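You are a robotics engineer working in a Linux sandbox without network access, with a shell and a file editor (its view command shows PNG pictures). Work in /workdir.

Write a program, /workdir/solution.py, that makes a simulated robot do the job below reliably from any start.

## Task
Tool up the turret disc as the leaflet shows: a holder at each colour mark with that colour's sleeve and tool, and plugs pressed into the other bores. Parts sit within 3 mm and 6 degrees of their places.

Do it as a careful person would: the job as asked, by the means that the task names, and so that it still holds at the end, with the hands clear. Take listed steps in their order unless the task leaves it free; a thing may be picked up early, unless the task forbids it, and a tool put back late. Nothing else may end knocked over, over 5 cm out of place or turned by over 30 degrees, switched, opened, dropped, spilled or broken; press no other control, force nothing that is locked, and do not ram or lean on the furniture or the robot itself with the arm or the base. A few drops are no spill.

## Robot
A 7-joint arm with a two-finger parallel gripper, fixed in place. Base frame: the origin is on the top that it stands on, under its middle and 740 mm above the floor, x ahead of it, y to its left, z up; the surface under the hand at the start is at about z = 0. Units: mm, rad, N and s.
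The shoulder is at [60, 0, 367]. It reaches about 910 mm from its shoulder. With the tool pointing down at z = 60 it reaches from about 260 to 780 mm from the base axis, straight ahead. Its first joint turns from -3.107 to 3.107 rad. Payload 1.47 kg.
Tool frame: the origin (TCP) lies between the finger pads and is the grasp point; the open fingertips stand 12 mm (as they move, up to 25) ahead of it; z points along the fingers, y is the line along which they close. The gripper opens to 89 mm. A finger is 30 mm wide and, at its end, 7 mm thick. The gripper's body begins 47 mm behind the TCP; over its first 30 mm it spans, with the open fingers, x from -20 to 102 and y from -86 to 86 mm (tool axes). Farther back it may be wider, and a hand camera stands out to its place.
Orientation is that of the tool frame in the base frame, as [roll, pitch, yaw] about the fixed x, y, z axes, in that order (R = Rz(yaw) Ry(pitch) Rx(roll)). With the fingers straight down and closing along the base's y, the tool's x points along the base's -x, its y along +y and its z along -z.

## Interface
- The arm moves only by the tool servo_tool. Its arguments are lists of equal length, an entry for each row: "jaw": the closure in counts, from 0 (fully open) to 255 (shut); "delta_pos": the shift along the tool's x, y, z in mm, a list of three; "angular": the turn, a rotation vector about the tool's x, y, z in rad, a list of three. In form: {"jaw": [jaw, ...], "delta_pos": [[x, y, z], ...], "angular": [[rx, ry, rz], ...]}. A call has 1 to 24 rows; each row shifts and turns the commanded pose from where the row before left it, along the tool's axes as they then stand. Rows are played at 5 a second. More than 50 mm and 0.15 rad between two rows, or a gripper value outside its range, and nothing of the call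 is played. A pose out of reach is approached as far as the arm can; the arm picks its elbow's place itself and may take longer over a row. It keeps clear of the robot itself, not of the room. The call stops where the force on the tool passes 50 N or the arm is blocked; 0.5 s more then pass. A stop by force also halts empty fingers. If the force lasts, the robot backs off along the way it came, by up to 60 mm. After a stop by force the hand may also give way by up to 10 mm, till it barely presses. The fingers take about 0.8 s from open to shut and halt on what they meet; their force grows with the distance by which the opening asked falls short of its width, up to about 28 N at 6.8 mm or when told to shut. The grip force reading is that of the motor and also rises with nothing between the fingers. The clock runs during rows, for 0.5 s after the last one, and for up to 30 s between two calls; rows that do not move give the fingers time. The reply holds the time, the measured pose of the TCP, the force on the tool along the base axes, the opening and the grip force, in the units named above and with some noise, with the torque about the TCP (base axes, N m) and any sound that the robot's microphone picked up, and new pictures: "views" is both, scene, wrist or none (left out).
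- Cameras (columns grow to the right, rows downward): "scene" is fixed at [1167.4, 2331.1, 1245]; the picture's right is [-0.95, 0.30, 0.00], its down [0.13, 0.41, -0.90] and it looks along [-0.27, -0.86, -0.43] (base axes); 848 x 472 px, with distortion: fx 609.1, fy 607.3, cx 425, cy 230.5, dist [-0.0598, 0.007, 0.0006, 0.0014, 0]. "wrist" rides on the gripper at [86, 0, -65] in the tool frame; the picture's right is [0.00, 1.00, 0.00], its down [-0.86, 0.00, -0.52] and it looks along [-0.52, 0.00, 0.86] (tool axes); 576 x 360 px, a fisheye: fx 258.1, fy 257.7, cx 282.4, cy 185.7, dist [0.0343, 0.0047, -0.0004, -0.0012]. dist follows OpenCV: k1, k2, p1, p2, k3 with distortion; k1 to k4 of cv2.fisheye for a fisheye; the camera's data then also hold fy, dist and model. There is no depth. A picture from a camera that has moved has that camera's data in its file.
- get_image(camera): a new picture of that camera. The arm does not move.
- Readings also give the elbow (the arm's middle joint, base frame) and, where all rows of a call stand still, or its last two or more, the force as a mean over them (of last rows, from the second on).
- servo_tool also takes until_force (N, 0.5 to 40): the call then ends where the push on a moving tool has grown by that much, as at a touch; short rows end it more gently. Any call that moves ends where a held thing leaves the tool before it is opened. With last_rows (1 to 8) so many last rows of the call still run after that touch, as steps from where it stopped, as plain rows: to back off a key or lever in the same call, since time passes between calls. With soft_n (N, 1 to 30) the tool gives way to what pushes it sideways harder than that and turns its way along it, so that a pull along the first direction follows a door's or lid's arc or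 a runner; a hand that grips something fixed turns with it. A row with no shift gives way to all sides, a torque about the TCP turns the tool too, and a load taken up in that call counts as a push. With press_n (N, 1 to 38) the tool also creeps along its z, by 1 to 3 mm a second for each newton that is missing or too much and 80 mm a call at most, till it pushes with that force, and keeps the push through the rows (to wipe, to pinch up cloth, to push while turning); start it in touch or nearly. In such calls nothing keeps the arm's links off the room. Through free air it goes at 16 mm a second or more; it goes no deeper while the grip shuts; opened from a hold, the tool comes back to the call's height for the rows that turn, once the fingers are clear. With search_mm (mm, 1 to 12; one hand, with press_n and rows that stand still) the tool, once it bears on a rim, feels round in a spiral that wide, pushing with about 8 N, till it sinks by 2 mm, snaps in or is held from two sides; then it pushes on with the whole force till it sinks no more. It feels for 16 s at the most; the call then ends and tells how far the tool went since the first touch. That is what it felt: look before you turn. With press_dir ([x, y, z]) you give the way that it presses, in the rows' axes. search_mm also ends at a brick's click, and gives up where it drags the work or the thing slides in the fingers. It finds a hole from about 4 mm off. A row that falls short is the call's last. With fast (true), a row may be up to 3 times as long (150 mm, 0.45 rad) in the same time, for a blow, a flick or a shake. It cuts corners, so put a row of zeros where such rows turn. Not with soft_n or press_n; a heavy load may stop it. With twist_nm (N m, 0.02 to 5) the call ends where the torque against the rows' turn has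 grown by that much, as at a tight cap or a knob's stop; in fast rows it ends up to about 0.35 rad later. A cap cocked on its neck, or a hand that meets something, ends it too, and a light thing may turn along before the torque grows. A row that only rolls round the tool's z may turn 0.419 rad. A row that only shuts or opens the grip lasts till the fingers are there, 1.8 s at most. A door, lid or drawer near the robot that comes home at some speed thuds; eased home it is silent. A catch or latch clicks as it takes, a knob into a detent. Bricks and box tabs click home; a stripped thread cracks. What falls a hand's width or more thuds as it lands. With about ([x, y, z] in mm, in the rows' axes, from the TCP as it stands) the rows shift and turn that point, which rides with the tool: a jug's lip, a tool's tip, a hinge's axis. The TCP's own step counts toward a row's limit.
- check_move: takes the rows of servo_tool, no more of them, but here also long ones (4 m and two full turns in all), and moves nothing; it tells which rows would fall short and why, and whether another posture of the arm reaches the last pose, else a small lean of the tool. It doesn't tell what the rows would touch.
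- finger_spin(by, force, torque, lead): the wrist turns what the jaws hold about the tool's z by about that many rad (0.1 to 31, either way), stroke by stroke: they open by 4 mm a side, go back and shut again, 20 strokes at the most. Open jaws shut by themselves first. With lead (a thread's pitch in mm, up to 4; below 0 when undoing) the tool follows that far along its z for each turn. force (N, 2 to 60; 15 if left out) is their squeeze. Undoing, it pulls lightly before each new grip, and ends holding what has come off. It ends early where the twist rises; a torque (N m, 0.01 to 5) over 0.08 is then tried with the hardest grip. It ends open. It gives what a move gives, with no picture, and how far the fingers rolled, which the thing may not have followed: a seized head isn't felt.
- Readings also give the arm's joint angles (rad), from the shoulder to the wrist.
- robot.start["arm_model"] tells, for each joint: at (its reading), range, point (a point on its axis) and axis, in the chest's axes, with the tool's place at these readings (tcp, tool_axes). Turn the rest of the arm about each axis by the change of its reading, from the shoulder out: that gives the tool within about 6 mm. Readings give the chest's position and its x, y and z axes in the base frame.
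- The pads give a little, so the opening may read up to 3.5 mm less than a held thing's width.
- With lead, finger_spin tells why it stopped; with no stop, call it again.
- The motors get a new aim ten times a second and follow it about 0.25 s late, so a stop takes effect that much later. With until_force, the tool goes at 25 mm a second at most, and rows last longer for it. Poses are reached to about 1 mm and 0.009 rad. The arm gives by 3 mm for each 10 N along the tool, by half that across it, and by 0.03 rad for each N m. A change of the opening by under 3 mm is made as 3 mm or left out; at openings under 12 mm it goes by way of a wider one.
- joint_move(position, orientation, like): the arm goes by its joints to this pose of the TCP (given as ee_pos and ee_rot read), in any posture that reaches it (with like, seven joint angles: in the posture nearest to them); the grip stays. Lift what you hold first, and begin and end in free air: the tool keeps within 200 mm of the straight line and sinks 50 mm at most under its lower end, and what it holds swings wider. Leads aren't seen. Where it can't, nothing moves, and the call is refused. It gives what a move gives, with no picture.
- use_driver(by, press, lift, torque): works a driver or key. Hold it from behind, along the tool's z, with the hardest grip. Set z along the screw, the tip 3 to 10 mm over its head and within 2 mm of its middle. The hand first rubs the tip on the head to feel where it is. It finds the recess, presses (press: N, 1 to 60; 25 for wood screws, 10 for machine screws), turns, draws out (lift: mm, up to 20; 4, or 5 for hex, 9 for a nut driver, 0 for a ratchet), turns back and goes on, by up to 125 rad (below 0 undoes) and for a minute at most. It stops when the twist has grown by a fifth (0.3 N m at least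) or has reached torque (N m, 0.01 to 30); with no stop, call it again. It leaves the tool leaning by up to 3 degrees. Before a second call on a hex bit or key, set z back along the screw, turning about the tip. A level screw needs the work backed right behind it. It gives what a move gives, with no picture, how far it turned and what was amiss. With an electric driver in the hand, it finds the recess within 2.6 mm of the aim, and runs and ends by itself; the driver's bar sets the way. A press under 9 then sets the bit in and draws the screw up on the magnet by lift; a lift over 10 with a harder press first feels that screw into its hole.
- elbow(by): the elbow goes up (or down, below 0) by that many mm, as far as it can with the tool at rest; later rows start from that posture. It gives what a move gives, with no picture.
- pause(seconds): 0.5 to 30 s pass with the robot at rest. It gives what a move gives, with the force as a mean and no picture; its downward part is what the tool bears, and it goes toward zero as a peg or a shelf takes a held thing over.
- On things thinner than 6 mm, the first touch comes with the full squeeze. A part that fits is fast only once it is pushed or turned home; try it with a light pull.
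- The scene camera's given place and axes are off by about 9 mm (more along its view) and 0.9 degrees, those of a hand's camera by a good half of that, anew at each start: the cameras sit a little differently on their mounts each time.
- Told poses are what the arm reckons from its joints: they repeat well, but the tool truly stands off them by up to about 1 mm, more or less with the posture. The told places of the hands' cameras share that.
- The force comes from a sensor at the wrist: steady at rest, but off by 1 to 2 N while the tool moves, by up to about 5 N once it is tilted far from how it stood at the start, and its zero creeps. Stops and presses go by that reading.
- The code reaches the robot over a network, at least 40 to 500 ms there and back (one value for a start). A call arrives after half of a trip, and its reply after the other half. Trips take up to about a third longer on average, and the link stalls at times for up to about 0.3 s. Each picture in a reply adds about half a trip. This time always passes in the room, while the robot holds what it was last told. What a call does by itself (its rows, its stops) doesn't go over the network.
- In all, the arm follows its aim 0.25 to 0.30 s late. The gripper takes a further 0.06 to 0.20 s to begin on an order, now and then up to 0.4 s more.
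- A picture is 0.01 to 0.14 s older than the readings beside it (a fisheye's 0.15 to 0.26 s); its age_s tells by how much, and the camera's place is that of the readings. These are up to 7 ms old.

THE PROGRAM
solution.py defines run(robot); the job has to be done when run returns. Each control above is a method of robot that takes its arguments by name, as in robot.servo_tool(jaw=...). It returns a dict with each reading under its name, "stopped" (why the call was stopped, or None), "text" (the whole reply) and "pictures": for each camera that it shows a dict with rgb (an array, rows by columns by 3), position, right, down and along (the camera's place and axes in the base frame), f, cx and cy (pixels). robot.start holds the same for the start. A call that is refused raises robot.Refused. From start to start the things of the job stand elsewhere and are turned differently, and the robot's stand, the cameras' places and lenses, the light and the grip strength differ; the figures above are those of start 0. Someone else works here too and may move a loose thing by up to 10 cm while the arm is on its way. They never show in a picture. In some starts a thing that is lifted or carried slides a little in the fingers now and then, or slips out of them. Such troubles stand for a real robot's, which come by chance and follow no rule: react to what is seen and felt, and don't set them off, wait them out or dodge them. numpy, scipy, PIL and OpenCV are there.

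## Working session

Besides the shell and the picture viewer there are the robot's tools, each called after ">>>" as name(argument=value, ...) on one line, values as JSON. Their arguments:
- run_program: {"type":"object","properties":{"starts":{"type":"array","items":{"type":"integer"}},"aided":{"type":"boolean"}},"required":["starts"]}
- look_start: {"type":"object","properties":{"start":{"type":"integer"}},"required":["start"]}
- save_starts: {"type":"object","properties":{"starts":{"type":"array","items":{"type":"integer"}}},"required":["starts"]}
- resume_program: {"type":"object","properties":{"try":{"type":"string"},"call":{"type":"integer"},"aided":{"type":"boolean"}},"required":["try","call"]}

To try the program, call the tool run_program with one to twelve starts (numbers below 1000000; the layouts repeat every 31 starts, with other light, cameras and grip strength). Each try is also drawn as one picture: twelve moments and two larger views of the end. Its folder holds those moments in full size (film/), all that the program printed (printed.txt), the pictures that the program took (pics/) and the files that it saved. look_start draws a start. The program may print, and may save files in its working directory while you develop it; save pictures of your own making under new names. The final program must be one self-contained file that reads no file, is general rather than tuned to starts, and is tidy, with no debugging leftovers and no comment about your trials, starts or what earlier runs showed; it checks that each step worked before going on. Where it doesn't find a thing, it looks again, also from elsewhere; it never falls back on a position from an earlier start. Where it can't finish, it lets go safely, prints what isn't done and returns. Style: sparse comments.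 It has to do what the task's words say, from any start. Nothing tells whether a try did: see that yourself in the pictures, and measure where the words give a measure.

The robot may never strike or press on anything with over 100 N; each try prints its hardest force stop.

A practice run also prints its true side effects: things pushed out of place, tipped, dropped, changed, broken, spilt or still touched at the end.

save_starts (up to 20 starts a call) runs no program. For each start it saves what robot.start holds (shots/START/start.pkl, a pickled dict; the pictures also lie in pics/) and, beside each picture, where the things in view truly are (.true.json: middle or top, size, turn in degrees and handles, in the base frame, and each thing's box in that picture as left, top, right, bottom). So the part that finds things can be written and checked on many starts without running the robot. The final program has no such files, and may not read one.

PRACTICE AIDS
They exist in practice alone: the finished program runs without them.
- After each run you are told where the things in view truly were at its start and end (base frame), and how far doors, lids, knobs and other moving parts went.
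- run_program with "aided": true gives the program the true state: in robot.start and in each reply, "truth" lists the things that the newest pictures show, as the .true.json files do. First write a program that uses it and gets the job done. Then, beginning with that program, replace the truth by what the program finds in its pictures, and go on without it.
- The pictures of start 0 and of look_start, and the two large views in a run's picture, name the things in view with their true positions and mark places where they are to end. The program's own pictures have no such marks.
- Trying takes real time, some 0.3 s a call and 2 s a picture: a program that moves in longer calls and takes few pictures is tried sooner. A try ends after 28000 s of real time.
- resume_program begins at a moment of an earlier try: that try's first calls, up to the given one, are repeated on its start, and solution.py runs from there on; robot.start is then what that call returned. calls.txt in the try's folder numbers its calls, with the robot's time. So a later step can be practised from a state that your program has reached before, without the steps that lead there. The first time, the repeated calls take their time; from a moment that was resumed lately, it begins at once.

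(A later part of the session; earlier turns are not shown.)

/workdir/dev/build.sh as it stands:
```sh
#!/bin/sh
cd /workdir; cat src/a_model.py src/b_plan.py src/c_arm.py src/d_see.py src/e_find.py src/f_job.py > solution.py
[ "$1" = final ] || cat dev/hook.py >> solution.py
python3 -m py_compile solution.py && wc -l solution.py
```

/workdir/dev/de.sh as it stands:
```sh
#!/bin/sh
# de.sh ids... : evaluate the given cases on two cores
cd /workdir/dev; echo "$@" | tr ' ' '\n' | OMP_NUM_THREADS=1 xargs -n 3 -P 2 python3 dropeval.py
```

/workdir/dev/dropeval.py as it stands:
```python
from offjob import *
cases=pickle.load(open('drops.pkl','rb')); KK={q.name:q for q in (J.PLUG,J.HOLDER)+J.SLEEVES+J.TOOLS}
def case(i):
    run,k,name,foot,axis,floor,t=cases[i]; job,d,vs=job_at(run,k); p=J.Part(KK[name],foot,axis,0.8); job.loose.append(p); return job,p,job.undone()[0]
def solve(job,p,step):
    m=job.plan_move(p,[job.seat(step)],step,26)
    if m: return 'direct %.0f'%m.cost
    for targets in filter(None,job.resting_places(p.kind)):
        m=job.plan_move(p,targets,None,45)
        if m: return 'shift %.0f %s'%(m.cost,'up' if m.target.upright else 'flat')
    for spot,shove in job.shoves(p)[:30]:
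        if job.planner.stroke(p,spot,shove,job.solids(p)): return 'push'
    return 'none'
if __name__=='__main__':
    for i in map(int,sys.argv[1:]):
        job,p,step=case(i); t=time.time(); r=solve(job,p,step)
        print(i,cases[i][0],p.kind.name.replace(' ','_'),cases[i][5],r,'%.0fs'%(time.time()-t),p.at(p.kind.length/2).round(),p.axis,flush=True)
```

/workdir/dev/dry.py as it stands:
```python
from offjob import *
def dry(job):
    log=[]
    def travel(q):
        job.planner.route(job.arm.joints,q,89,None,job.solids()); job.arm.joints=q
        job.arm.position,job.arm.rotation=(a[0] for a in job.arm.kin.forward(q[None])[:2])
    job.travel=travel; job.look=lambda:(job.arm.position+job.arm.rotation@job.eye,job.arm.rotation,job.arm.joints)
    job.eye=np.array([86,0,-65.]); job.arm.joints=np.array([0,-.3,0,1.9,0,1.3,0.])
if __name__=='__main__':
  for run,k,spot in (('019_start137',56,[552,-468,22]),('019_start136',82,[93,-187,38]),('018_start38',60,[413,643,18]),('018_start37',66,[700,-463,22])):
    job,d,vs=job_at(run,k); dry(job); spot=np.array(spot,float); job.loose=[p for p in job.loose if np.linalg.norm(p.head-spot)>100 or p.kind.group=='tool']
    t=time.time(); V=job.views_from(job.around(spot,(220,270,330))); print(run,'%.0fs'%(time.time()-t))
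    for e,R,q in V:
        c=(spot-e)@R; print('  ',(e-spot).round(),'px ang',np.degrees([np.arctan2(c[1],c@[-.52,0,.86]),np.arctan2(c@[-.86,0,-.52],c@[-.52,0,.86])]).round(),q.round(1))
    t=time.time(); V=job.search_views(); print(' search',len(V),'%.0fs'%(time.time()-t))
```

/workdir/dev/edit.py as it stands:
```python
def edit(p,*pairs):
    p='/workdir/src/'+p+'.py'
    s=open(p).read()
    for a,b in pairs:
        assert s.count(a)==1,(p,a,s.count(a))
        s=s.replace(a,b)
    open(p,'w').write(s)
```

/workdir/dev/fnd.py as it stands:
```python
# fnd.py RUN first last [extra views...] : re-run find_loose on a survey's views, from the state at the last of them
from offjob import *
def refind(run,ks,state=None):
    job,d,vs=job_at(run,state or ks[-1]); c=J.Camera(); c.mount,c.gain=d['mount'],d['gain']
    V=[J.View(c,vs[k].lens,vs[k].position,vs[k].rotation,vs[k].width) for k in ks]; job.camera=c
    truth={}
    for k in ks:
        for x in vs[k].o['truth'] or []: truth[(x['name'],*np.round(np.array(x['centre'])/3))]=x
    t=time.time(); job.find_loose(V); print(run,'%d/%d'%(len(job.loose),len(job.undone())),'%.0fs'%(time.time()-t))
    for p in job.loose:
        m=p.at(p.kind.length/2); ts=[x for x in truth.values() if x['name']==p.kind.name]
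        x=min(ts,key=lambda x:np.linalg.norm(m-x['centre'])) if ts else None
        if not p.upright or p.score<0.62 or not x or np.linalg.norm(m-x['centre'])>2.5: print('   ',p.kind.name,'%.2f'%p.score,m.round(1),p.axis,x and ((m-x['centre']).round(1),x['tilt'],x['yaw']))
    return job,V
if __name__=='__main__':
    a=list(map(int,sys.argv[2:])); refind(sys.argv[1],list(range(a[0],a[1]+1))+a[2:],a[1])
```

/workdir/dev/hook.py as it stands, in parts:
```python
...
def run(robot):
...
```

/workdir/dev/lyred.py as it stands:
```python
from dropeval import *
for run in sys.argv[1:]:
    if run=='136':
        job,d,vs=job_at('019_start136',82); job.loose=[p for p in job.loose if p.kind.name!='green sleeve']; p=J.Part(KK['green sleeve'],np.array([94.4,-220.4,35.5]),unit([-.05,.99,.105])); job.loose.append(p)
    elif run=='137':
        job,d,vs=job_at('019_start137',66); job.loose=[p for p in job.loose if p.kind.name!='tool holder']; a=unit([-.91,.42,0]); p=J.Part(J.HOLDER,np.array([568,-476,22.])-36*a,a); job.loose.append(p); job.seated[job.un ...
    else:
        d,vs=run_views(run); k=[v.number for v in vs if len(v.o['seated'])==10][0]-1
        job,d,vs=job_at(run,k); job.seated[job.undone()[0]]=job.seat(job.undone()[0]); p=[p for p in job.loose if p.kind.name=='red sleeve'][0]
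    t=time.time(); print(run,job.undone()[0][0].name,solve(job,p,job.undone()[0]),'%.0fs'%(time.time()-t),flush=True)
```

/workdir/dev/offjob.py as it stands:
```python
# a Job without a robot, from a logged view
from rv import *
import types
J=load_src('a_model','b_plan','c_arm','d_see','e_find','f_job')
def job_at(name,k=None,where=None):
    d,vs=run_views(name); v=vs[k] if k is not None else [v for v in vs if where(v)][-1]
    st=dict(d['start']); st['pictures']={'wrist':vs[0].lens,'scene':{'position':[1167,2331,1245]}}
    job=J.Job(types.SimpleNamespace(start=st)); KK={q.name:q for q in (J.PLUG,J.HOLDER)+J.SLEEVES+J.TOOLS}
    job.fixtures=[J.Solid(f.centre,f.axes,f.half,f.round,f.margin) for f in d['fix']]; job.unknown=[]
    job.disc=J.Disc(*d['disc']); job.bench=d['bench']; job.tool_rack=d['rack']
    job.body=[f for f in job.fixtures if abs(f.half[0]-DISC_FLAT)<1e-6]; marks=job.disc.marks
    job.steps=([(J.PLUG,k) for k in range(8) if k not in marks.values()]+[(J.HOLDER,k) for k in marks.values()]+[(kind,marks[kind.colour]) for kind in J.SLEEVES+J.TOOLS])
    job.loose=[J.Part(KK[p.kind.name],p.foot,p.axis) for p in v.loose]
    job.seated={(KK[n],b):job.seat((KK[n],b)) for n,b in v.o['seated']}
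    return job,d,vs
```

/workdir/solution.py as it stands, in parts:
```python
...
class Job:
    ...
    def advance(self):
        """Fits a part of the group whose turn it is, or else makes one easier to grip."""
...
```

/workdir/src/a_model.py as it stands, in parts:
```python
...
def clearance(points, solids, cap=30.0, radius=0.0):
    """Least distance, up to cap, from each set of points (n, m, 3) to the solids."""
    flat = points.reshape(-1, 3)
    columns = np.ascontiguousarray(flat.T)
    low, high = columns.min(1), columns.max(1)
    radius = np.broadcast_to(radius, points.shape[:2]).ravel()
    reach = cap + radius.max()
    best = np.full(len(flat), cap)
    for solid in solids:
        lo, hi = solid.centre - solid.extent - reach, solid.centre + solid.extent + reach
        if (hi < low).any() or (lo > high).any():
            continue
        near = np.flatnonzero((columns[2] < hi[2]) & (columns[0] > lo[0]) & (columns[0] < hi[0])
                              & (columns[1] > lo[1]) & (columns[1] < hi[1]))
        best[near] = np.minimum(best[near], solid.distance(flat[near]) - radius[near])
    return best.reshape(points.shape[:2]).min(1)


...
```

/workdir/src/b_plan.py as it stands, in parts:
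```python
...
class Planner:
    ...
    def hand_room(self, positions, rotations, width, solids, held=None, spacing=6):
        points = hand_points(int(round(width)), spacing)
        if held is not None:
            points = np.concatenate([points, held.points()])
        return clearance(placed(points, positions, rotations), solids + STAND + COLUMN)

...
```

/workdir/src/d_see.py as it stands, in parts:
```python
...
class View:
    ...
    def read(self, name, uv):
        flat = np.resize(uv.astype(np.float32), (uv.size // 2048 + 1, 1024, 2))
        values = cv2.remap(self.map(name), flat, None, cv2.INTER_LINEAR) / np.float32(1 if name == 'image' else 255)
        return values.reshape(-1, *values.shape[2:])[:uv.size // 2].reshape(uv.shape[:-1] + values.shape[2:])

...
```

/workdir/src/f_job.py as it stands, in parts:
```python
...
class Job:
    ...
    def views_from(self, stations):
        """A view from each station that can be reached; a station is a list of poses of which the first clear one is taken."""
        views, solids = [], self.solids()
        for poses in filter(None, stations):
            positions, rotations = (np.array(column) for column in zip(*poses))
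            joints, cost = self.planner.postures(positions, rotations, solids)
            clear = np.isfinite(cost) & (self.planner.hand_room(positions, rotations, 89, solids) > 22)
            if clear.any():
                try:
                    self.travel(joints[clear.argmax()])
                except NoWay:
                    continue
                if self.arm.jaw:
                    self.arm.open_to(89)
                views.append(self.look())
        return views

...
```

```bash
cd /workdir/dev; python3 - <<'E'
from edit import edit
edit('a_model',("np.full(len(flat), cap)","np.full(len(flat), cap, float)"))
edit('f_job',
("""        \"\"\"A view from each station that can be reached; a station is a list of poses of which the first clear one is taken.\"\"\"
""","""        \"\"\"A view from each station that can be reached. A station is a list of poses, the best first.\"\"\"
"""),
("""            clear = np.isfinite(cost) & (self.planner.hand_room(positions, rotations, 89, solids) > 22)
            if clear.any():
                try:
                    self.travel(joints[clear.argmax()])
""","""            clear = self.planner.hand_room(positions, rotations, 89, solids) > 22
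            cost += np.where(clear, np.linspace(0, 2, len(poses)), np.inf)
            if cost.min() < np.inf:
                try:
                    self.travel(joints[cost.argmin()])
"""))
s=open('lyred.py').read()
s=s.replace("if run=='136':","if run[:3]=='136':").replace("job.loose.append(p)\n    elif","job.loose.append(p)\n        if run=='136r': job.loose=[q for q in job.loose if q.kind.name!='red sleeve']\n    elif")
open('lyred.py','w').write(s)
E
OMP_NUM_THREADS=1 python3 dry.py | head -14 & OMP_NUM_THREADS=1 python3 lyred.py 136 136r 137 018_start93 018_start77 018_start109 018_start114 015_start85 014_start3 > o1.txt 2>&1; wait; cat o1.txt
```

```text
019_start137 0s
   [-65.  62. 201.] px ang [-24.  -5.] [-0.3  0.8 -0.3  1.6 -0.3  0.9  2. ]
   [ 59. 124. 172.] px ang [39. -5.] [-0.7  0.6  0.1  2.1  0.2 -0.  -0.3]
   [136. -18. 172.] px ang [0. 8.] [-0.7  1.3 -0.   0.6  0.   1.3 -0.6]
   [ 12. -64. 324.] px ang [  0. -20.] [-0.7  0.7 -0.   1.1  0.   1.3  0.6]
   [-57. -31. 324.] px ang [ -0. -20.] [-0.7  0.9 -0.   0.9  0.   1.4  1.9]
 search 20 3s
019_start136 0s
   [ -8.  42. 216.] px ang [-11.  -5.] [-0.6  0.2  0.1  2.7  2.7 -0.7 -0.3]
   [ 80.  42. 201.] px ang [  0. -10.] [-0.2  0.6  0.1  2.4  2.5 -0.9 -0. ]
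   [ 121. -117.  211.] px ang [-0.  8.] [-1.2 -0.5 -0.   2.9 -0.   0.7 -0.4]
   [ -74. -152.  211.] px ang [0. 8.] [-1.6 -0.5  0.   2.9 -0.   0.7  0.4]
   [-134.   19.  301.] px ang [ 0. -7.] [-1.7 -1.1 -0.   3.  -0.   1.3  1.6]
 search 20 9s
136 green sleeve none 2s
136r green sleeve direct 22 2s
137 tool holder shift 18 up 3s
018_start93 red sleeve push 4s
018_start77 red sleeve push 5s
018_start109 red sleeve shift 16 up 2s
018_start114 red sleeve push 3s
015_start85 red sleeve shift 17 flat 11s
014_start3 red sleeve shift 16 flat 4s
```

```bash
cd /workdir; dev/build.sh; cat dev/hook_lay.py >> solution.py; cp solution.py dev/sol_020.py
```

```text
1973 solution.py
```

>>> run_program(starts=[158,171,178,181,182,183,184,185,166], aided=true)

```text
start 158: the program ran to its end; ended at 3511 s after 1534 calls; force stops 0; side effects: none; picture: runs/020_start158/film.png
truly, at the start (base frame, mm): tool holder middle [791.0, -237.0, 36.0], turned 1.0 degrees; red sleeve middle [201.0, -192.0, 12.0], turned 73.0 degrees; spot drill middle [148.0, -263.0, 51.0], turned -180.0 degrees; tool holder middle [570.0, -230.0, 42.0], turned 180.0 degrees; green sleeve middle [65.0, -193.0, 25.0], turned -180.0 degrees; reamer middle [93.0, -263.0, 66.0], turned 180.0 degrees; tool holder middle [740.0, -339.0, 36.0], turned -142.0 degrees; blue sleeve middle [10.0, -193.0, 25.0], turned -180.0 degrees; twist drill middle [38.0, -263.0, 69.0], turned -180.0 degrees; tool holder middle [570.0, -305.0, 42.0], turned 180.0 degrees; core drill middle [-17.0, -263.0, 61.0], turned 180.0 degrees; blanking plug middle [773.0, -33.0, 12.0], turned 143.0 degrees; blanking plug middle [657.0, -75.0, 12.0], turned 171.0 degrees; blanking plug middle [455.0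, -75.0, 12.0], turned -20.0 degrees; blanking plug middle [406.0, -82.0, 12.0], turned -81.0 degrees; leaflet middle [409.0, -499.0, 133.0], turned -176.0 degrees
truly, at the end (base frame, mm): tool holder middle [350.0, -292.0, 66.0], turned 1.0 degrees; red sleeve middle [350.0, -292.0, 93.0], turned -26.0 degrees; spot drill middle [350.0, -292.0, 117.0], turned -155.0 degrees; tool holder middle [424.0, -218.0, 66.0], turned 120.0 degrees; green sleeve middle [276.0, -217.0, 93.0], turned 90.0 degrees; reamer middle [276.0, -217.0, 132.0], turned -141.0 degrees; tool holder middle [350.0, -144.0, 66.0], turned -142.0 degrees; blue sleeve middle [350.0, -144.0, 93.0], turned -41.0 degrees; twist drill middle [350.0, -144.0, 135.0], turned -110.0 degrees; tool holder middle [276.0, -218.0, 66.0], turned 144.0 degrees; core drill middle [-32.0, -241.0, 34.0], turned 84.0 degrees; blanking plug middle [298.0, -270.0, 66.0], turned 98.0 degrees; blanking plug middle [402.0, -270.0, 66.0], turned -149.0 degrees; blanking plug middle [298.0, -166.0, 66.0], turned -55.0 degrees; blanking plug middle [402.0, -166.0, 66.0], turned -167.0 degrees; leaflet middle [409.0, -499.0, 133.0], turned -176.0 degrees
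Trying again: the blanking plug sits badly in the fingers.
solution.py:702: UserWarning: Gimbal lock detected. Setting third angle to zero since it is not possible to uniquely determine all angles.
  end = next((end for end in ends if self.jump(start + end * (goal - start))), None)
Trying again: the core drill is not in the fingers.
Trying again: the core drill is not in the fingers.
Trying again: the core drill is not in the fingers.
Trying again: the core drill is not in the fingers.
Trying again: the core drill is not in the fingers.
Trying again: the core drill is not in the fingers.
Trying again: the core drill is not in the fingers.
Trying again: the core drill is not in the fingers.
Trying again: the core drill is not in the fingers.
Trying again: the core drill is not in the fingers.
Trying again: the core drill is not in the fingers.
Trying again: the core drill is not in the fingers.
Stopped: the core drill could not be fitted.
Not done: core drill in bore 7

start 171: the program ran to its end; ended at 2358 s after 892 calls; force stops 0; side effects: none; picture: runs/020_start171/film.png
truly, at the start (base frame, mm): tool holder middle [580.0, -175.0, 36.0], turned 32.0 degrees; red sleeve middle [117.0, -316.0, 12.0], turned -166.0 degrees; spot drill middle [47.0, -313.0, 51.0], turned 180.0 degrees; tool holder middle [470.0, -281.0, 42.0], turned 180.0 degrees; green sleeve middle [-35.0, -243.0, 25.0], turned 180.0 degrees; reamer middle [-8.0, -313.0, 66.0], turned 180.0 degrees; tool holder middle [610.0, -385.0, 36.0], turned 158.0 degrees; blue sleeve middle [-90.0, -243.0, 25.0], turned 180.0 degrees; twist drill middle [-63.0, -313.0, 69.0], turned 180.0 degrees; tool holder middle [470.0, -356.0, 42.0], turned 180.0 degrees; core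 drill middle [-118.0, -313.0, 61.0], turned 180.0 degrees; blanking plug middle [619.0, -98.0, 12.0], turned 80.0 degrees; blanking plug middle [506.0, -170.0, 12.0], turned 11.0 degrees; blanking plug middle [357.0, -184.0, 12.0], turned 22.0 degrees; blanking plug middle [287.0, -134.0, 12.0], turned 88.0 degrees
truly, at the end (base frame, mm): tool holder middle [580.0, -175.0, 36.0], turned 32.0 degrees; red sleeve middle [117.0, -316.0, 12.0], turned -166.0 degrees; spot drill middle [47.0, -313.0, 51.0], turned 180.0 degrees; tool holder middle [470.0, -281.0, 42.0], turned 180.0 degrees; green sleeve middle [-35.0, -243.0, 25.0], turned 180.0 degrees; reamer middle [-8.0, -313.0, 66.0], turned 180.0 degrees; tool holder middle [610.0, -385.0, 36.0], turned 158.0 degrees; blue sleeve middle [-90.0, -243.0, 25.0], turned 180.0 degrees; twist drill middle [-63.0, -313.0, 69.0], turned 180.0 degrees; tool holder middle [470.0, -356.0, 42.0], turned 180.0 degrees; core drill middle [-118.0, -313.0, 61.0], turned 180.0 degrees; blanking plug middle [198.0, -216.0, 66.0], turned 5.0 degrees; blanking plug middle [198.0, -320.0, 66.0], turned -34.0 degrees; blanking plug middle [306.0, -325.0, 76.0], turned -136.0 degrees; blanking plug middle [302.0, -216.0, 66.0], turned 138.0 degrees; leaflet middle [205.0, -552.0, 133.0], turned -177.0 degrees
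Trying again: the blanking plug does not go home.
Trying again: the blanking plug does not go home.
Trying again: the blanking plug does not go home.
Trying again: the blanking plug does not go home.
Trying again: the blanking plug does not go home.
Trying again: the blanking plug does not go home.
Trying again: the blanking plug does not go home.
Trying again: the blanking plug does not go home.
Trying again: the blanking plug does not go home.
Stopped: the blanking plug could not be fitted.
Not done: blanking plug in bore 8, tool holder in bore 1, tool holder in bore 3, tool holder in bore 5, tool holder in bore 7, blue sleeve in bore 5, green sleeve in bore 3, red sleeve in bore 1, core drill in bore 7, twist drill in bore 5, reamer in bore 3, spot drill in bore 1

start 178: the program ran to its end; ended at 2669 s after 1102 calls; force stops 0; side effects: none; picture: runs/020_start178/film.png
truly, at the start (base frame, mm): tool holder middle [297.0, -623.0, 42.0], turned 135.0 degrees; red sleeve middle [6.0, -304.0, 16.0], turned 39.0 degrees; spot drill middle [-82.0, -290.0, 51.0], turned 135.0 degrees; tool holder middle [240.0, -566.0, 42.0], turned 135.0 degrees; green sleeve middle [-91.0, -182.0, 25.0], turned 135.0 degrees; reamer middle [-121.0, -251.0, 66.0], turned 135.0 degrees; tool holder middle [244.0, -676.0, 42.0], turned 135.0 degrees; blue sleeve middle [-129.0, -144.0, 25.0], turned 135.0 degrees; twist drill middle [-159.0, -212.0, 69.0], turned 135.0 degrees; tool holder middle [165.0, -525.0, 36.0], turned 157.0 degrees; core drill middle [-198.0, -174.0, 61.0], turned 135.0 degrees; blanking plug middle [456.0, -468.0, 12.0], turned 38.0 degrees; blanking plug middle [377.0, -558.0, 12.0], turned 114.0 degrees; blanking plug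 middle [236.0, -487.0, 12.0], turned -93.0 degrees; blanking plug middle [245.0, -274.0, 12.0], turned -102.0 degrees; leaflet middle [-150.0, -560.0, 133.0], turned 151.0 degrees
truly, at the end (base frame, mm): tool holder middle [297.0, -623.0, 42.0], turned 135.0 degrees; red sleeve middle [6.0, -304.0, 16.0], turned 39.0 degrees; spot drill middle [-82.0, -290.0, 51.0], turned 135.0 degrees; tool holder middle [240.0, -566.0, 42.0], turned 135.0 degrees; green sleeve middle [-91.0, -182.0, 25.0], turned 135.0 degrees; reamer middle [-121.0, -251.0, 66.0], turned 135.0 degrees; tool holder middle [244.0, -676.0, 42.0], turned 135.0 degrees; blue sleeve middle [-129.0, -144.0, 25.0], turned 135.0 degrees; twist drill middle [-159.0, -212.0, 69.0], turned 135.0 degrees; tool holder middle [-359.0, -120.0, 36.0], turned 56.0 degrees; core drill middle [-198.0, -174.0, 61.0], turned 135.0 degrees; blanking plug middle [383.0, -274.0, 12.0], turned -106.0 degrees; blanking plug middle [93.0, -328.0, 66.0], turned 108.0 degrees; blanking plug middle [167.0, -396.0, 76.0], turned 177.0 degrees; blanking plug middle [19.0, -402.0, 66.0], turned -142.0 degrees
Trying again: the blanking plug is not in the fingers.
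Trying again: the blanking plug is not in the fingers.
Trying again: the blanking plug is not in the fingers.
Trying again: the blanking plug does not go home.
Trying again: the blanking plug does not go home.
Trying again: the blanking plug does not go home.
Trying again: the blanking plug does not go home.
Trying again: the blanking plug does not go home.
Trying again: the blanking plug does not go home.
Trying again: the blanking plug does not go home.
Trying again: the blanking plug does not go home.
Stopped: the blanking plug could not be fitted.
Not done: blanking plug in bore 6, blanking plug in bore 8, tool holder in bore 1, tool holder in bore 3, tool holder in bore 5, tool holder in bore 7, blue sleeve in bore 5, green sleeve in bore 3, red sleeve in bore 1, core drill in bore 7, twist drill in bore 5, reamer in bore 3, spot drill in bore 1

start 181: the program ran to its end; ended at 4829 s after 1839 calls; force stops 0; side effects: disc core drill on the floor; picture: runs/020_start181/film.png
truly, at the start (base frame, mm): tool holder middle [650.0, -281.0, 42.0], turned 180.0 degrees; red sleeve middle [262.0, -151.0, 19.0], turned 3.0 degrees; spot drill middle [147.0, -313.0, 51.0], turned 180.0 degrees; tool holder middle [570.0, -281.0, 42.0], turned 180.0 degrees; green sleeve middle [65.0, -243.0, 25.0], turned 180.0 degrees; reamer middle [92.0, -313.0, 66.0], turned 180.0 degrees; tool holder middle [650.0, -356.0, 42.0], turned 180.0 degrees; blue sleeve middle [10.0, -243.0, 25.0], turned 180.0 degrees; twist drill middle [37.0, -313.0, 69.0], turned 180.0 degrees; tool holder middle [486.0, -304.0, 36.0], turned -28.0 degrees; core drill middle [-18.0, -313.0, 61.0], turned 180.0 degrees; blanking plug middle [679.0, -160.0, 12.0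], turned -51.0 degrees; blanking plug middle [639.0, -49.0, 12.0], turned 131.0 degrees; blanking plug middle [446.0, -177.0, 12.0], turned 162.0 degrees; blanking plug middle [566.0, -207.0, 12.0], turned 160.0 degrees
truly, at the end (base frame, mm): tool holder middle [350.0, -342.0, 66.0], turned -136.0 degrees; red sleeve middle [350.0, -342.0, 93.0], turned 9.0 degrees; spot drill middle [350.0, -342.0, 117.0], turned -155.0 degrees; tool holder middle [424.0, -268.0, 66.0], turned 142.0 degrees; green sleeve middle [276.0, -268.0, 93.0], turned -140.0 degrees; reamer middle [276.0, -268.0, 132.0], turned -145.0 degrees; tool holder middle [276.0, -268.0, 66.0], turned 125.0 degrees; blue sleeve middle [350.0, -194.0, 93.0], turned -89.0 degrees; twist drill middle [349.0, -194.0, 135.0], turned -120.0 degrees; tool holder middle [350.0, -194.0, 66.0], turned -173.0 degrees; blanking plug middle [402.0, -216.0, 66.0], turned -66.0 degrees; blanking plug middle [298.0, -320.0, 66.0], turned 82.0 degrees; blanking plug middle [402.0, -320.0, 66.0], turned 73.0 degrees; blanking plug middle [298.0, -216.0, 66.0], turned -149.0 degrees
solution.py:702: UserWarning: Gimbal lock detected. Setting third angle to zero since it is not possible to uniquely determine all angles.
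  end = next((end for end in ends if self.jump(start + end * (goal - start))), None)
Trying again: the tool holder is not in its place.
Trying again: the blue sleeve is not where it was.
Trying again: the core drill cannot be reached where it is.
Trying again: no core drill is to be seen.
Trying again: the core drill cannot be reached where it is.
Trying again: the core drill cannot be reached where it is.
Trying again: no core drill is to be seen.
Trying again: no core drill is to be seen.
Trying again: the core drill cannot be reached where it is.
Trying again: the core drill cannot be reached where it is.
Trying again: the core drill cannot be reached where it is.
Trying again: the core drill cannot be reached where it is.
Stopped: the core drill could not be fitted.
Not done: core drill in bore 7

start 182: the program ran to its end; ended at 3814 s after 1465 calls; force stops 0; side effects: none; picture: runs/020_start182/film.png
truly, at the start (base frame, mm): tool holder middle [765.0, -277.0, 36.0], turned 123.0 degrees; red sleeve middle [295.0, -346.0, 19.0], turned -56.0 degrees; spot drill middle [197.0, -313.0, 51.0], turned 180.0 degrees; tool holder middle [620.0, -281.0, 42.0], turned 180.0 degrees; green sleeve middle [115.0, -243.0, 25.0], turned 180.0 degrees; reamer middle [142.0, -313.0, 66.0], turned 180.0 degrees; tool holder middle [730.0, -410.0, 36.0], turned 58.0 degrees; blue sleeve middle [60.0, -243.0, 25.0], turned 180.0 degrees; twist drill middle [87.0, -313.0, 69.0], turned 180.0 degrees; tool holder middle [620.0, -356.0, 42.0], turned 180.0 degrees; core drill middle [32.0, -313.0, 61.0], turned 180.0 degrees; blanking plug middle [675.0, -44.0, 12.0], turned 166.0 degrees; blanking plug middle [583.0, -216.0, 12.0], turned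 -116.0 degrees; blanking plug middle [517.0, -101.0, 12.0], turned -30.0 degrees; blanking plug middle [635.0, -133.0, 12.0], turned 14.0 degrees; leaflet middle [417.0, -515.0, 133.0], turned 174.0 degrees
truly, at the end (base frame, mm): tool holder middle [326.0, -268.0, 66.0], turned 83.0 degrees; red sleeve middle [400.0, -342.0, 93.0], turned 34.0 degrees; spot drill middle [400.0, -342.0, 117.0], turned -160.0 degrees; tool holder middle [400.0, -342.0, 66.0], turned -140.0 degrees; green sleeve middle [326.0, -268.0, 93.0], turned -158.0 degrees; reamer middle [326.0, -268.0, 132.0], turned -154.0 degrees; tool holder middle [474.0, -268.0, 66.0], turned -123.0 degrees; blue sleeve middle [400.0, -193.0, 93.0], turned -89.0 degrees; twist drill middle [400.0, -193.0, 135.0], turned -125.0 degrees; tool holder middle [400.0, -194.0, 66.0], turned -149.0 degrees; core drill middle [31.0, -284.0, 34.0], turned 34.0 degrees; blanking plug middle [452.0, -216.0, 66.0], turned 140.0 degrees; blanking plug middle [348.0, -216.0, 66.0], turned -67.0 degrees; blanking plug middle [452.0, -320.0, 66.0], turned -59.0 degrees; blanking plug middle [348.0, -320.0, 66.0], turned -20.0 degrees; leaflet middle [417.0, -515.0, 133.0], turned 174.0 degrees
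Trying again: the arm fell short.
solution.py:702: UserWarning: Gimbal lock detected. Setting third angle to zero since it is not possible to uniquely determine all angles.
  end = next((end for end in ends if self.jump(start + end * (goal - start))), None)
Trying again: the core drill cannot be reached where it is.
Trying again: no core drill is to be seen.
Trying again: no core drill is to be seen.
Trying again: the core drill is not where it was.
Trying again: the core drill is not where it was.
Trying again: the core drill is not where it was.
Trying again: the core drill cannot be reached where it is.
Trying again: no core drill is to be seen.
Trying again: no core drill is to be seen.
Trying again: the core drill is not where it was.
Stopped: the core drill could not be fitted.
Not done: core drill in bore 7

start 183: the program ran to its end; ended at 3945 s after 1585 calls; force stops 0; side effects: none; picture: runs/020_start183/film.png
truly, at the start (base frame, mm): tool holder middle [312.0, 618.0, 36.0], turned -167.0 degrees; red sleeve middle [346.0, 129.0, 19.0], turned -137.0 degrees; spot drill middle [313.0, 48.0, 51.0], turned -90.0 degrees; tool holder middle [280.0, 470.0, 42.0], turned -90.0 degrees; green sleeve middle [243.0, -35.0, 25.0], turned -90.0 degrees; reamer middle [313.0, -7.0, 66.0], turned -90.0 degrees; tool holder middle [417.0, 567.0, 36.0], turned -133.0 degrees; blue sleeve middle [243.0, -90.0, 25.0], turned -90.0 degrees; twist drill middle [313.0, -63.0, 69.0], turned -90.0 degrees; tool holder middle [355.0, 470.0, 42.0], turned -90.0 degrees; core drill middle [313.0, -117.0, 61.0], turned -90.0 degrees; blanking plug middle [229.0, 719.0, 12.0], turned 3.0 degrees; blanking plug middle [216.0, 554.0, 12.0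], turned 121.0 degrees; blanking plug middle [143.0, 418.0, 12.0], turned 101.0 degrees; blanking plug middle [103.0, 353.0, 12.0], turned 154.0 degrees; leaflet middle [550.0, 192.0, 133.0], turned -91.0 degrees
truly, at the end (base frame, mm): tool holder middle [342.0, 250.0, 66.0], turned -146.0 degrees; red sleeve middle [342.0, 250.0, 93.0], turned -53.0 degrees; spot drill middle [342.0, 250.0, 117.0], turned -60.0 degrees; tool holder middle [268.0, 324.0, 66.0], turned 94.0 degrees; green sleeve middle [268.0, 176.0, 93.0], turned -29.0 degrees; reamer middle [268.0, 176.0, 132.0], turned -50.0 degrees; tool holder middle [268.0, 176.0, 66.0], turned -173.0 degrees; blue sleeve middle [194.0, 250.0, 93.0], turned -30.0 degrees; twist drill middle [194.0, 250.0, 135.0], turned -25.0 degrees; tool holder middle [194.0, 250.0, 66.0], turned -48.0 degrees; core drill middle [335.0, -132.0, 34.0], turned 145.0 degrees; blanking plug middle [320.0, 302.0, 66.0], turned -143.0 degrees; blanking plug middle [216.0, 302.0, 66.0], turned -173.0 degrees; blanking plug middle [320.0, 198.0, 66.0], turned 57.0 degrees; blanking plug middle [216.0, 198.0, 66.0], turned 119.0 degrees; leaflet middle [550.0, 192.0, 133.0], turned -91.0 degrees
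solution.py:702: UserWarning: Gimbal lock detected. Setting third angle to zero since it is not possible to uniquely determine all angles.
  end = next((end for end in ends if self.jump(start + end * (goal - start))), None)
Trying again: the core drill is not in the fingers.
Trying again: the core drill is not in the fingers.
Trying again: the core drill is not in the fingers.
Trying again: the core drill is not in the fingers.
Trying again: the core drill is not in the fingers.
Trying again: the core drill is not in the fingers.
Trying again: the core drill is not in the fingers.
Trying again: the core drill is not where it was.
Trying again: the core drill is not in the fingers.
Trying again: the core drill is not in the fingers.
Trying again: the core drill is not in the fingers.
Stopped: the core drill could not be fitted.
Not done: core drill in bore 7

start 184: the program ran to its end; ended at 5067 s after 1978 calls; force stops 0; side effects: none; picture: runs/020_start184/film.png
truly, at the start (base frame, mm): tool holder middle [550.0, -281.0, 42.0], turned 180.0 degrees; tool holder middle [470.0, -281.0, 42.0], turned 180.0 degrees; reamer middle [-8.0, -313.0, 66.0], turned 180.0 degrees; tool holder middle [508.0, -423.0, 36.0], turned 132.0 degrees; twist drill middle [-63.0, -313.0, 69.0], turned 180.0 degrees; tool holder middle [470.0, -356.0, 42.0], turned 180.0 degrees; core drill middle [-118.0, -313.0, 61.0], turned 180.0 degrees; blanking plug middle [617.0, -77.0, 12.0], turned 75.0 degrees; blanking plug middle [509.0, -212.0, 12.0], turned -76.0 degrees; blanking plug middle [388.0, -110.0, 12.0], turned -6.0 degrees; blanking plug middle [277.0, -93.0, 12.0], turned -177.0 degrees; leaflet middle [196.0, -485.0, 133.0], turned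 178.0 degrees
truly, at the end (base frame, mm): tool holder middle [250.0, -342.0, 66.0], turned -156.0 degrees; red sleeve middle [250.0, -342.0, 93.0], turned -138.0 degrees; spot drill middle [250.0, -342.0, 117.0], turned -145.0 degrees; tool holder middle [324.0, -268.0, 66.0], turned -158.0 degrees; green sleeve middle [175.0, -268.0, 93.0], turned -110.0 degrees; reamer middle [175.0, -268.0, 132.0], turned -145.0 degrees; tool holder middle [250.0, -194.0, 66.0], turned 150.0 degrees; blue sleeve middle [250.0, -194.0, 93.0], turned -24.0 degrees; twist drill middle [250.0, -193.0, 135.0], turned -90.0 degrees; tool holder middle [176.0, -268.0, 66.0], turned 131.0 degrees; core drill middle [254.0, -256.0, 79.0], turned -131.0 degrees; blanking plug middle [302.0, -216.0, 66.0], turned 45.0 degrees; blanking plug middle [198.0, -216.0, 66.0], turned -46.0 degrees; blanking plug middle [198.0, -320.0, 66.0], turned -51.0 degrees; blanking plug middle [302.0, -320.0, 66.0], turned 168.0 degrees; leaflet middle [196.0, -485.0, 133.0], turned 178.0 degrees
Trying again: the core drill is not in the fingers.
Trying again: the core drill is not where it was.
Trying again: no core drill is to be seen.
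Trying again: the core drill is not in the fingers.
Trying again: no core drill is to be seen.
Trying again: the core drill is not where it was.
Trying again: the core drill is not in the fingers.
Trying again: no core drill is to be seen.
Trying again: the core drill cannot be reached where it is.
Trying again: the core drill is not in the fingers.
Stopped: the core drill could not be fitted.
Not done: core drill in bore 7

start 185: the program ran to its end; ended at 1876 s after 884 calls; force stops 0; side effects: none; picture: runs/020_start185/film.png
truly, at the start (base frame, mm): tool holder middle [600.0, -286.0, 36.0], turned 84.0 degrees; red sleeve middle [93.0, -302.0, 19.0], turned 100.0 degrees; spot drill middle [47.0, -313.0, 51.0], turned 180.0 degrees; tool holder middle [470.0, -281.0, 42.0], turned 180.0 degrees; green sleeve middle [-35.0, -243.0, 25.0], turned 180.0 degrees; reamer middle [-8.0, -313.0, 66.0], turned 180.0 degrees; tool holder middle [550.0, -356.0, 42.0], turned 180.0 degrees; blue sleeve middle [-90.0, -243.0, 25.0], turned 180.0 degrees; twist drill middle [-63.0, -313.0, 69.0], turned 180.0 degrees; tool holder middle [470.0, -356.0, 42.0], turned 180.0 degrees; core drill middle [-118.0, -313.0, 61.0], turned 180.0 degrees; blanking plug middle [657.0, -215.0, 12.0], turned 161.0 degrees; blanking plug middle [500.0, -188.0, 12.0], turned 21.0 degrees; blanking plug middle [450.0, -102.0, 12.0], turned 176.0 degrees; blanking plug middle [426.0, -165.0, 12.0], turned 177.0 degrees; leaflet middle [134.0, -509.0, 133.0], turned 163.0 degrees
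truly, at the end (base frame, mm): tool holder middle [324.0, -268.0, 66.0], turned 8.0 degrees; red sleeve middle [250.0, -343.0, 93.0], turned -126.0 degrees; spot drill middle [250.0, -343.0, 117.0], turned -150.0 degrees; tool holder middle [250.0, -194.0, 66.0], turned -150.0 degrees; green sleeve middle [176.0, -268.0, 93.0], turned -155.0 degrees; reamer middle [176.0, -268.0, 132.0], turned -167.0 degrees; tool holder middle [250.0, -342.0, 66.0], turned -150.0 degrees; blue sleeve middle [250.0, -194.0, 93.0], turned -101.0 degrees; twist drill middle [250.0, -194.0, 135.0], turned -90.0 degrees; tool holder middle [176.0, -268.0, 66.0], turned 138.0 degrees; core drill middle [324.0, -268.0, 127.0], turned 22.0 degrees; blanking plug middle [302.0, -320.0, 66.0], turned 107.0 degrees; blanking plug middle [198.0, -320.0, 66.0], turned 6.0 degrees; blanking plug middle [198.0, -216.0, 66.0], turned 96.0 degrees; blanking plug middle [302.0, -216.0, 66.0], turned 151.0 degrees; leaflet middle [134.0, -509.0, 133.0], turned 163.0 degrees
Trying again: the blanking plug is not where it was.
Trying again: the tool holder is not where it was.
Trying again: the tool holder is not where it was.
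Trying again: the tool holder is not where it was.
solution.py:702: UserWarning: Gimbal lock detected. Setting third angle to zero since it is not possible to uniquely determine all angles.
  end = next((end for end in ends if self.jump(start + end * (goal - start))), None)
The disc is tooled up.

start 166: the program ran to its end; ended at 1486 s after 717 calls; force stops 0; side effects: none; picture: runs/020_start166/film.png
truly, at the start (base frame, mm): tool holder middle [728.0, 348.0, 36.0], turned -131.0 degrees; red sleeve middle [289.0, -24.0, 19.0], turned 75.0 degrees; spot drill middle [326.0, -117.0, 51.0], turned -135.0 degrees; tool holder middle [534.0, 220.0, 36.0], turned 73.0 degrees; green sleeve middle [218.0, -126.0, 25.0], turned -135.0 degrees; reamer middle [287.0, -156.0, 66.0], turned -135.0 degrees; tool holder middle [711.0, 209.0, 42.0], turned -135.0 degrees; blue sleeve middle [179.0, -165.0, 25.0], turned -135.0 degrees; twist drill middle [248.0, -195.0, 69.0], turned -135.0 degrees; tool holder middle [654.0, 152.0, 42.0], turned -135.0 degrees; core drill middle [209.0, -234.0, 61.0], turned -135.0 degrees; blanking plug middle [506.0, 447.0, 12.0], turned -169.0 degrees; blanking plug middle [605.0, 336.0, 12.0], turned -94.0 degrees; blanking plug middle [398.0, 371.0, 12.0], turned 122.0 degrees; blanking plug middle [430.0, 257.0, 12.0], turned 14.0 degrees; leaflet middle [523.0, -174.0, 133.0], turned -133.0 degrees
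truly, at the end (base frame, mm): tool holder middle [385.0, 111.0, 66.0], turned -120.0 degrees; red sleeve middle [489.0, 6.0, 93.0], turned 23.0 degrees; spot drill middle [361.0, -57.0, 5.0], turned -142.0 degrees; tool holder middle [489.0, 6.0, 66.0], turned 70.0 degrees; green sleeve middle [384.0, 6.0, 93.0], turned -135.0 degrees; reamer middle [384.0, 6.0, 132.0], turned -100.0 degrees; tool holder middle [489.0, 110.0, 66.0], turned 139.0 degrees; blue sleeve middle [385.0, 111.0, 93.0], turned 43.0 degrees; twist drill middle [385.0, 111.0, 135.0], turned 9.0 degrees; tool holder middle [385.0, 6.0, 66.0], turned 171.0 degrees; core drill middle [489.0, 110.0, 127.0], turned -20.0 degrees; blanking plug middle [437.0, 132.0, 66.0], turned 166.0 degrees; blanking plug middle [363.0, 58.0, 66.0], turned -79.0 degrees; blanking plug middle [437.0, -16.0, 66.0], turned 72.0 degrees; blanking plug middle [511.0, 58.0, 66.0], turned -16.0 degrees; leaflet middle [523.0, -174.0, 133.0], turned -133.0 degrees
Trying again: the arm does not keep to its way.
solution.py:702: UserWarning: Gimbal lock detected. Setting third angle to zero since it is not possible to uniquely determine all angles.
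  end = next((end for end in ends if self.jump(start + end * (goal - start))), None)
The disc is tooled up.
```

```bash
cd /workdir; ls; ls src dev; wc -l src/*; ls runs | tail -20
```

```text
__pycache__
dev
pics
runs
shots
solution.py
src
start0
dev:
base.py
best.py
build.sh
cam.py
collect.py
cs.py
data.py
de.sh
de0.txt
de1.txt
dropeval.py
drops.pkl
drops.py
drops.txt
dry.py
edit.py
f1.txt
f2.txt
fa.txt
feas.py
fit0.py
fnd.py
fndall.py
hard.txt
held.pkl
hook.py
hook_lay.py
inh.py
inh2.py
inh3.py
layout.py
lie.py
lie2.py
lod.py
lyred.py
m1.py
m2.py
m3.py
m4.py
m5.py
m6.py
mon.sh
mon.txt
mv.py
o1.txt
o2.txt
offjob.py
orth.py
p25.pkl
pa.py
pb.py
plot.py
probe.py
push1.py
rise.pkl
rise1.py
rise2.py
rv.py
scene_close.png
sketch.py
sol_018.py
sol_019.py
sol_020.py
src_019
start113.pkl
t1.py
t2.py
t3.py
t4.py
t5.py
t6.py
t7.py
t8.py
t9.py
tight.py
top.py
tr.py
v.png
w.png
wrist_all0.png
wrist_all1.png
wrist_all2.png

src:
a_model.py
b_plan.py
c_arm.py
d_see.py
e_find.py
f_job.py
  373 src/a_model.py
  267 src/b_plan.py
   75 src/c_arm.py
  264 src/d_see.py
  342 src/e_find.py
  578 src/f_job.py
 1899 total
018_start77
018_start93
019_start133
019_start134
019_start136
019_start137
019_start138
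019_start142
019_start143
019_start146
019_start148
020_start158
020_start166
020_start171
020_start178
020_start181
020_start182
020_start183
020_start184
020_start185
```

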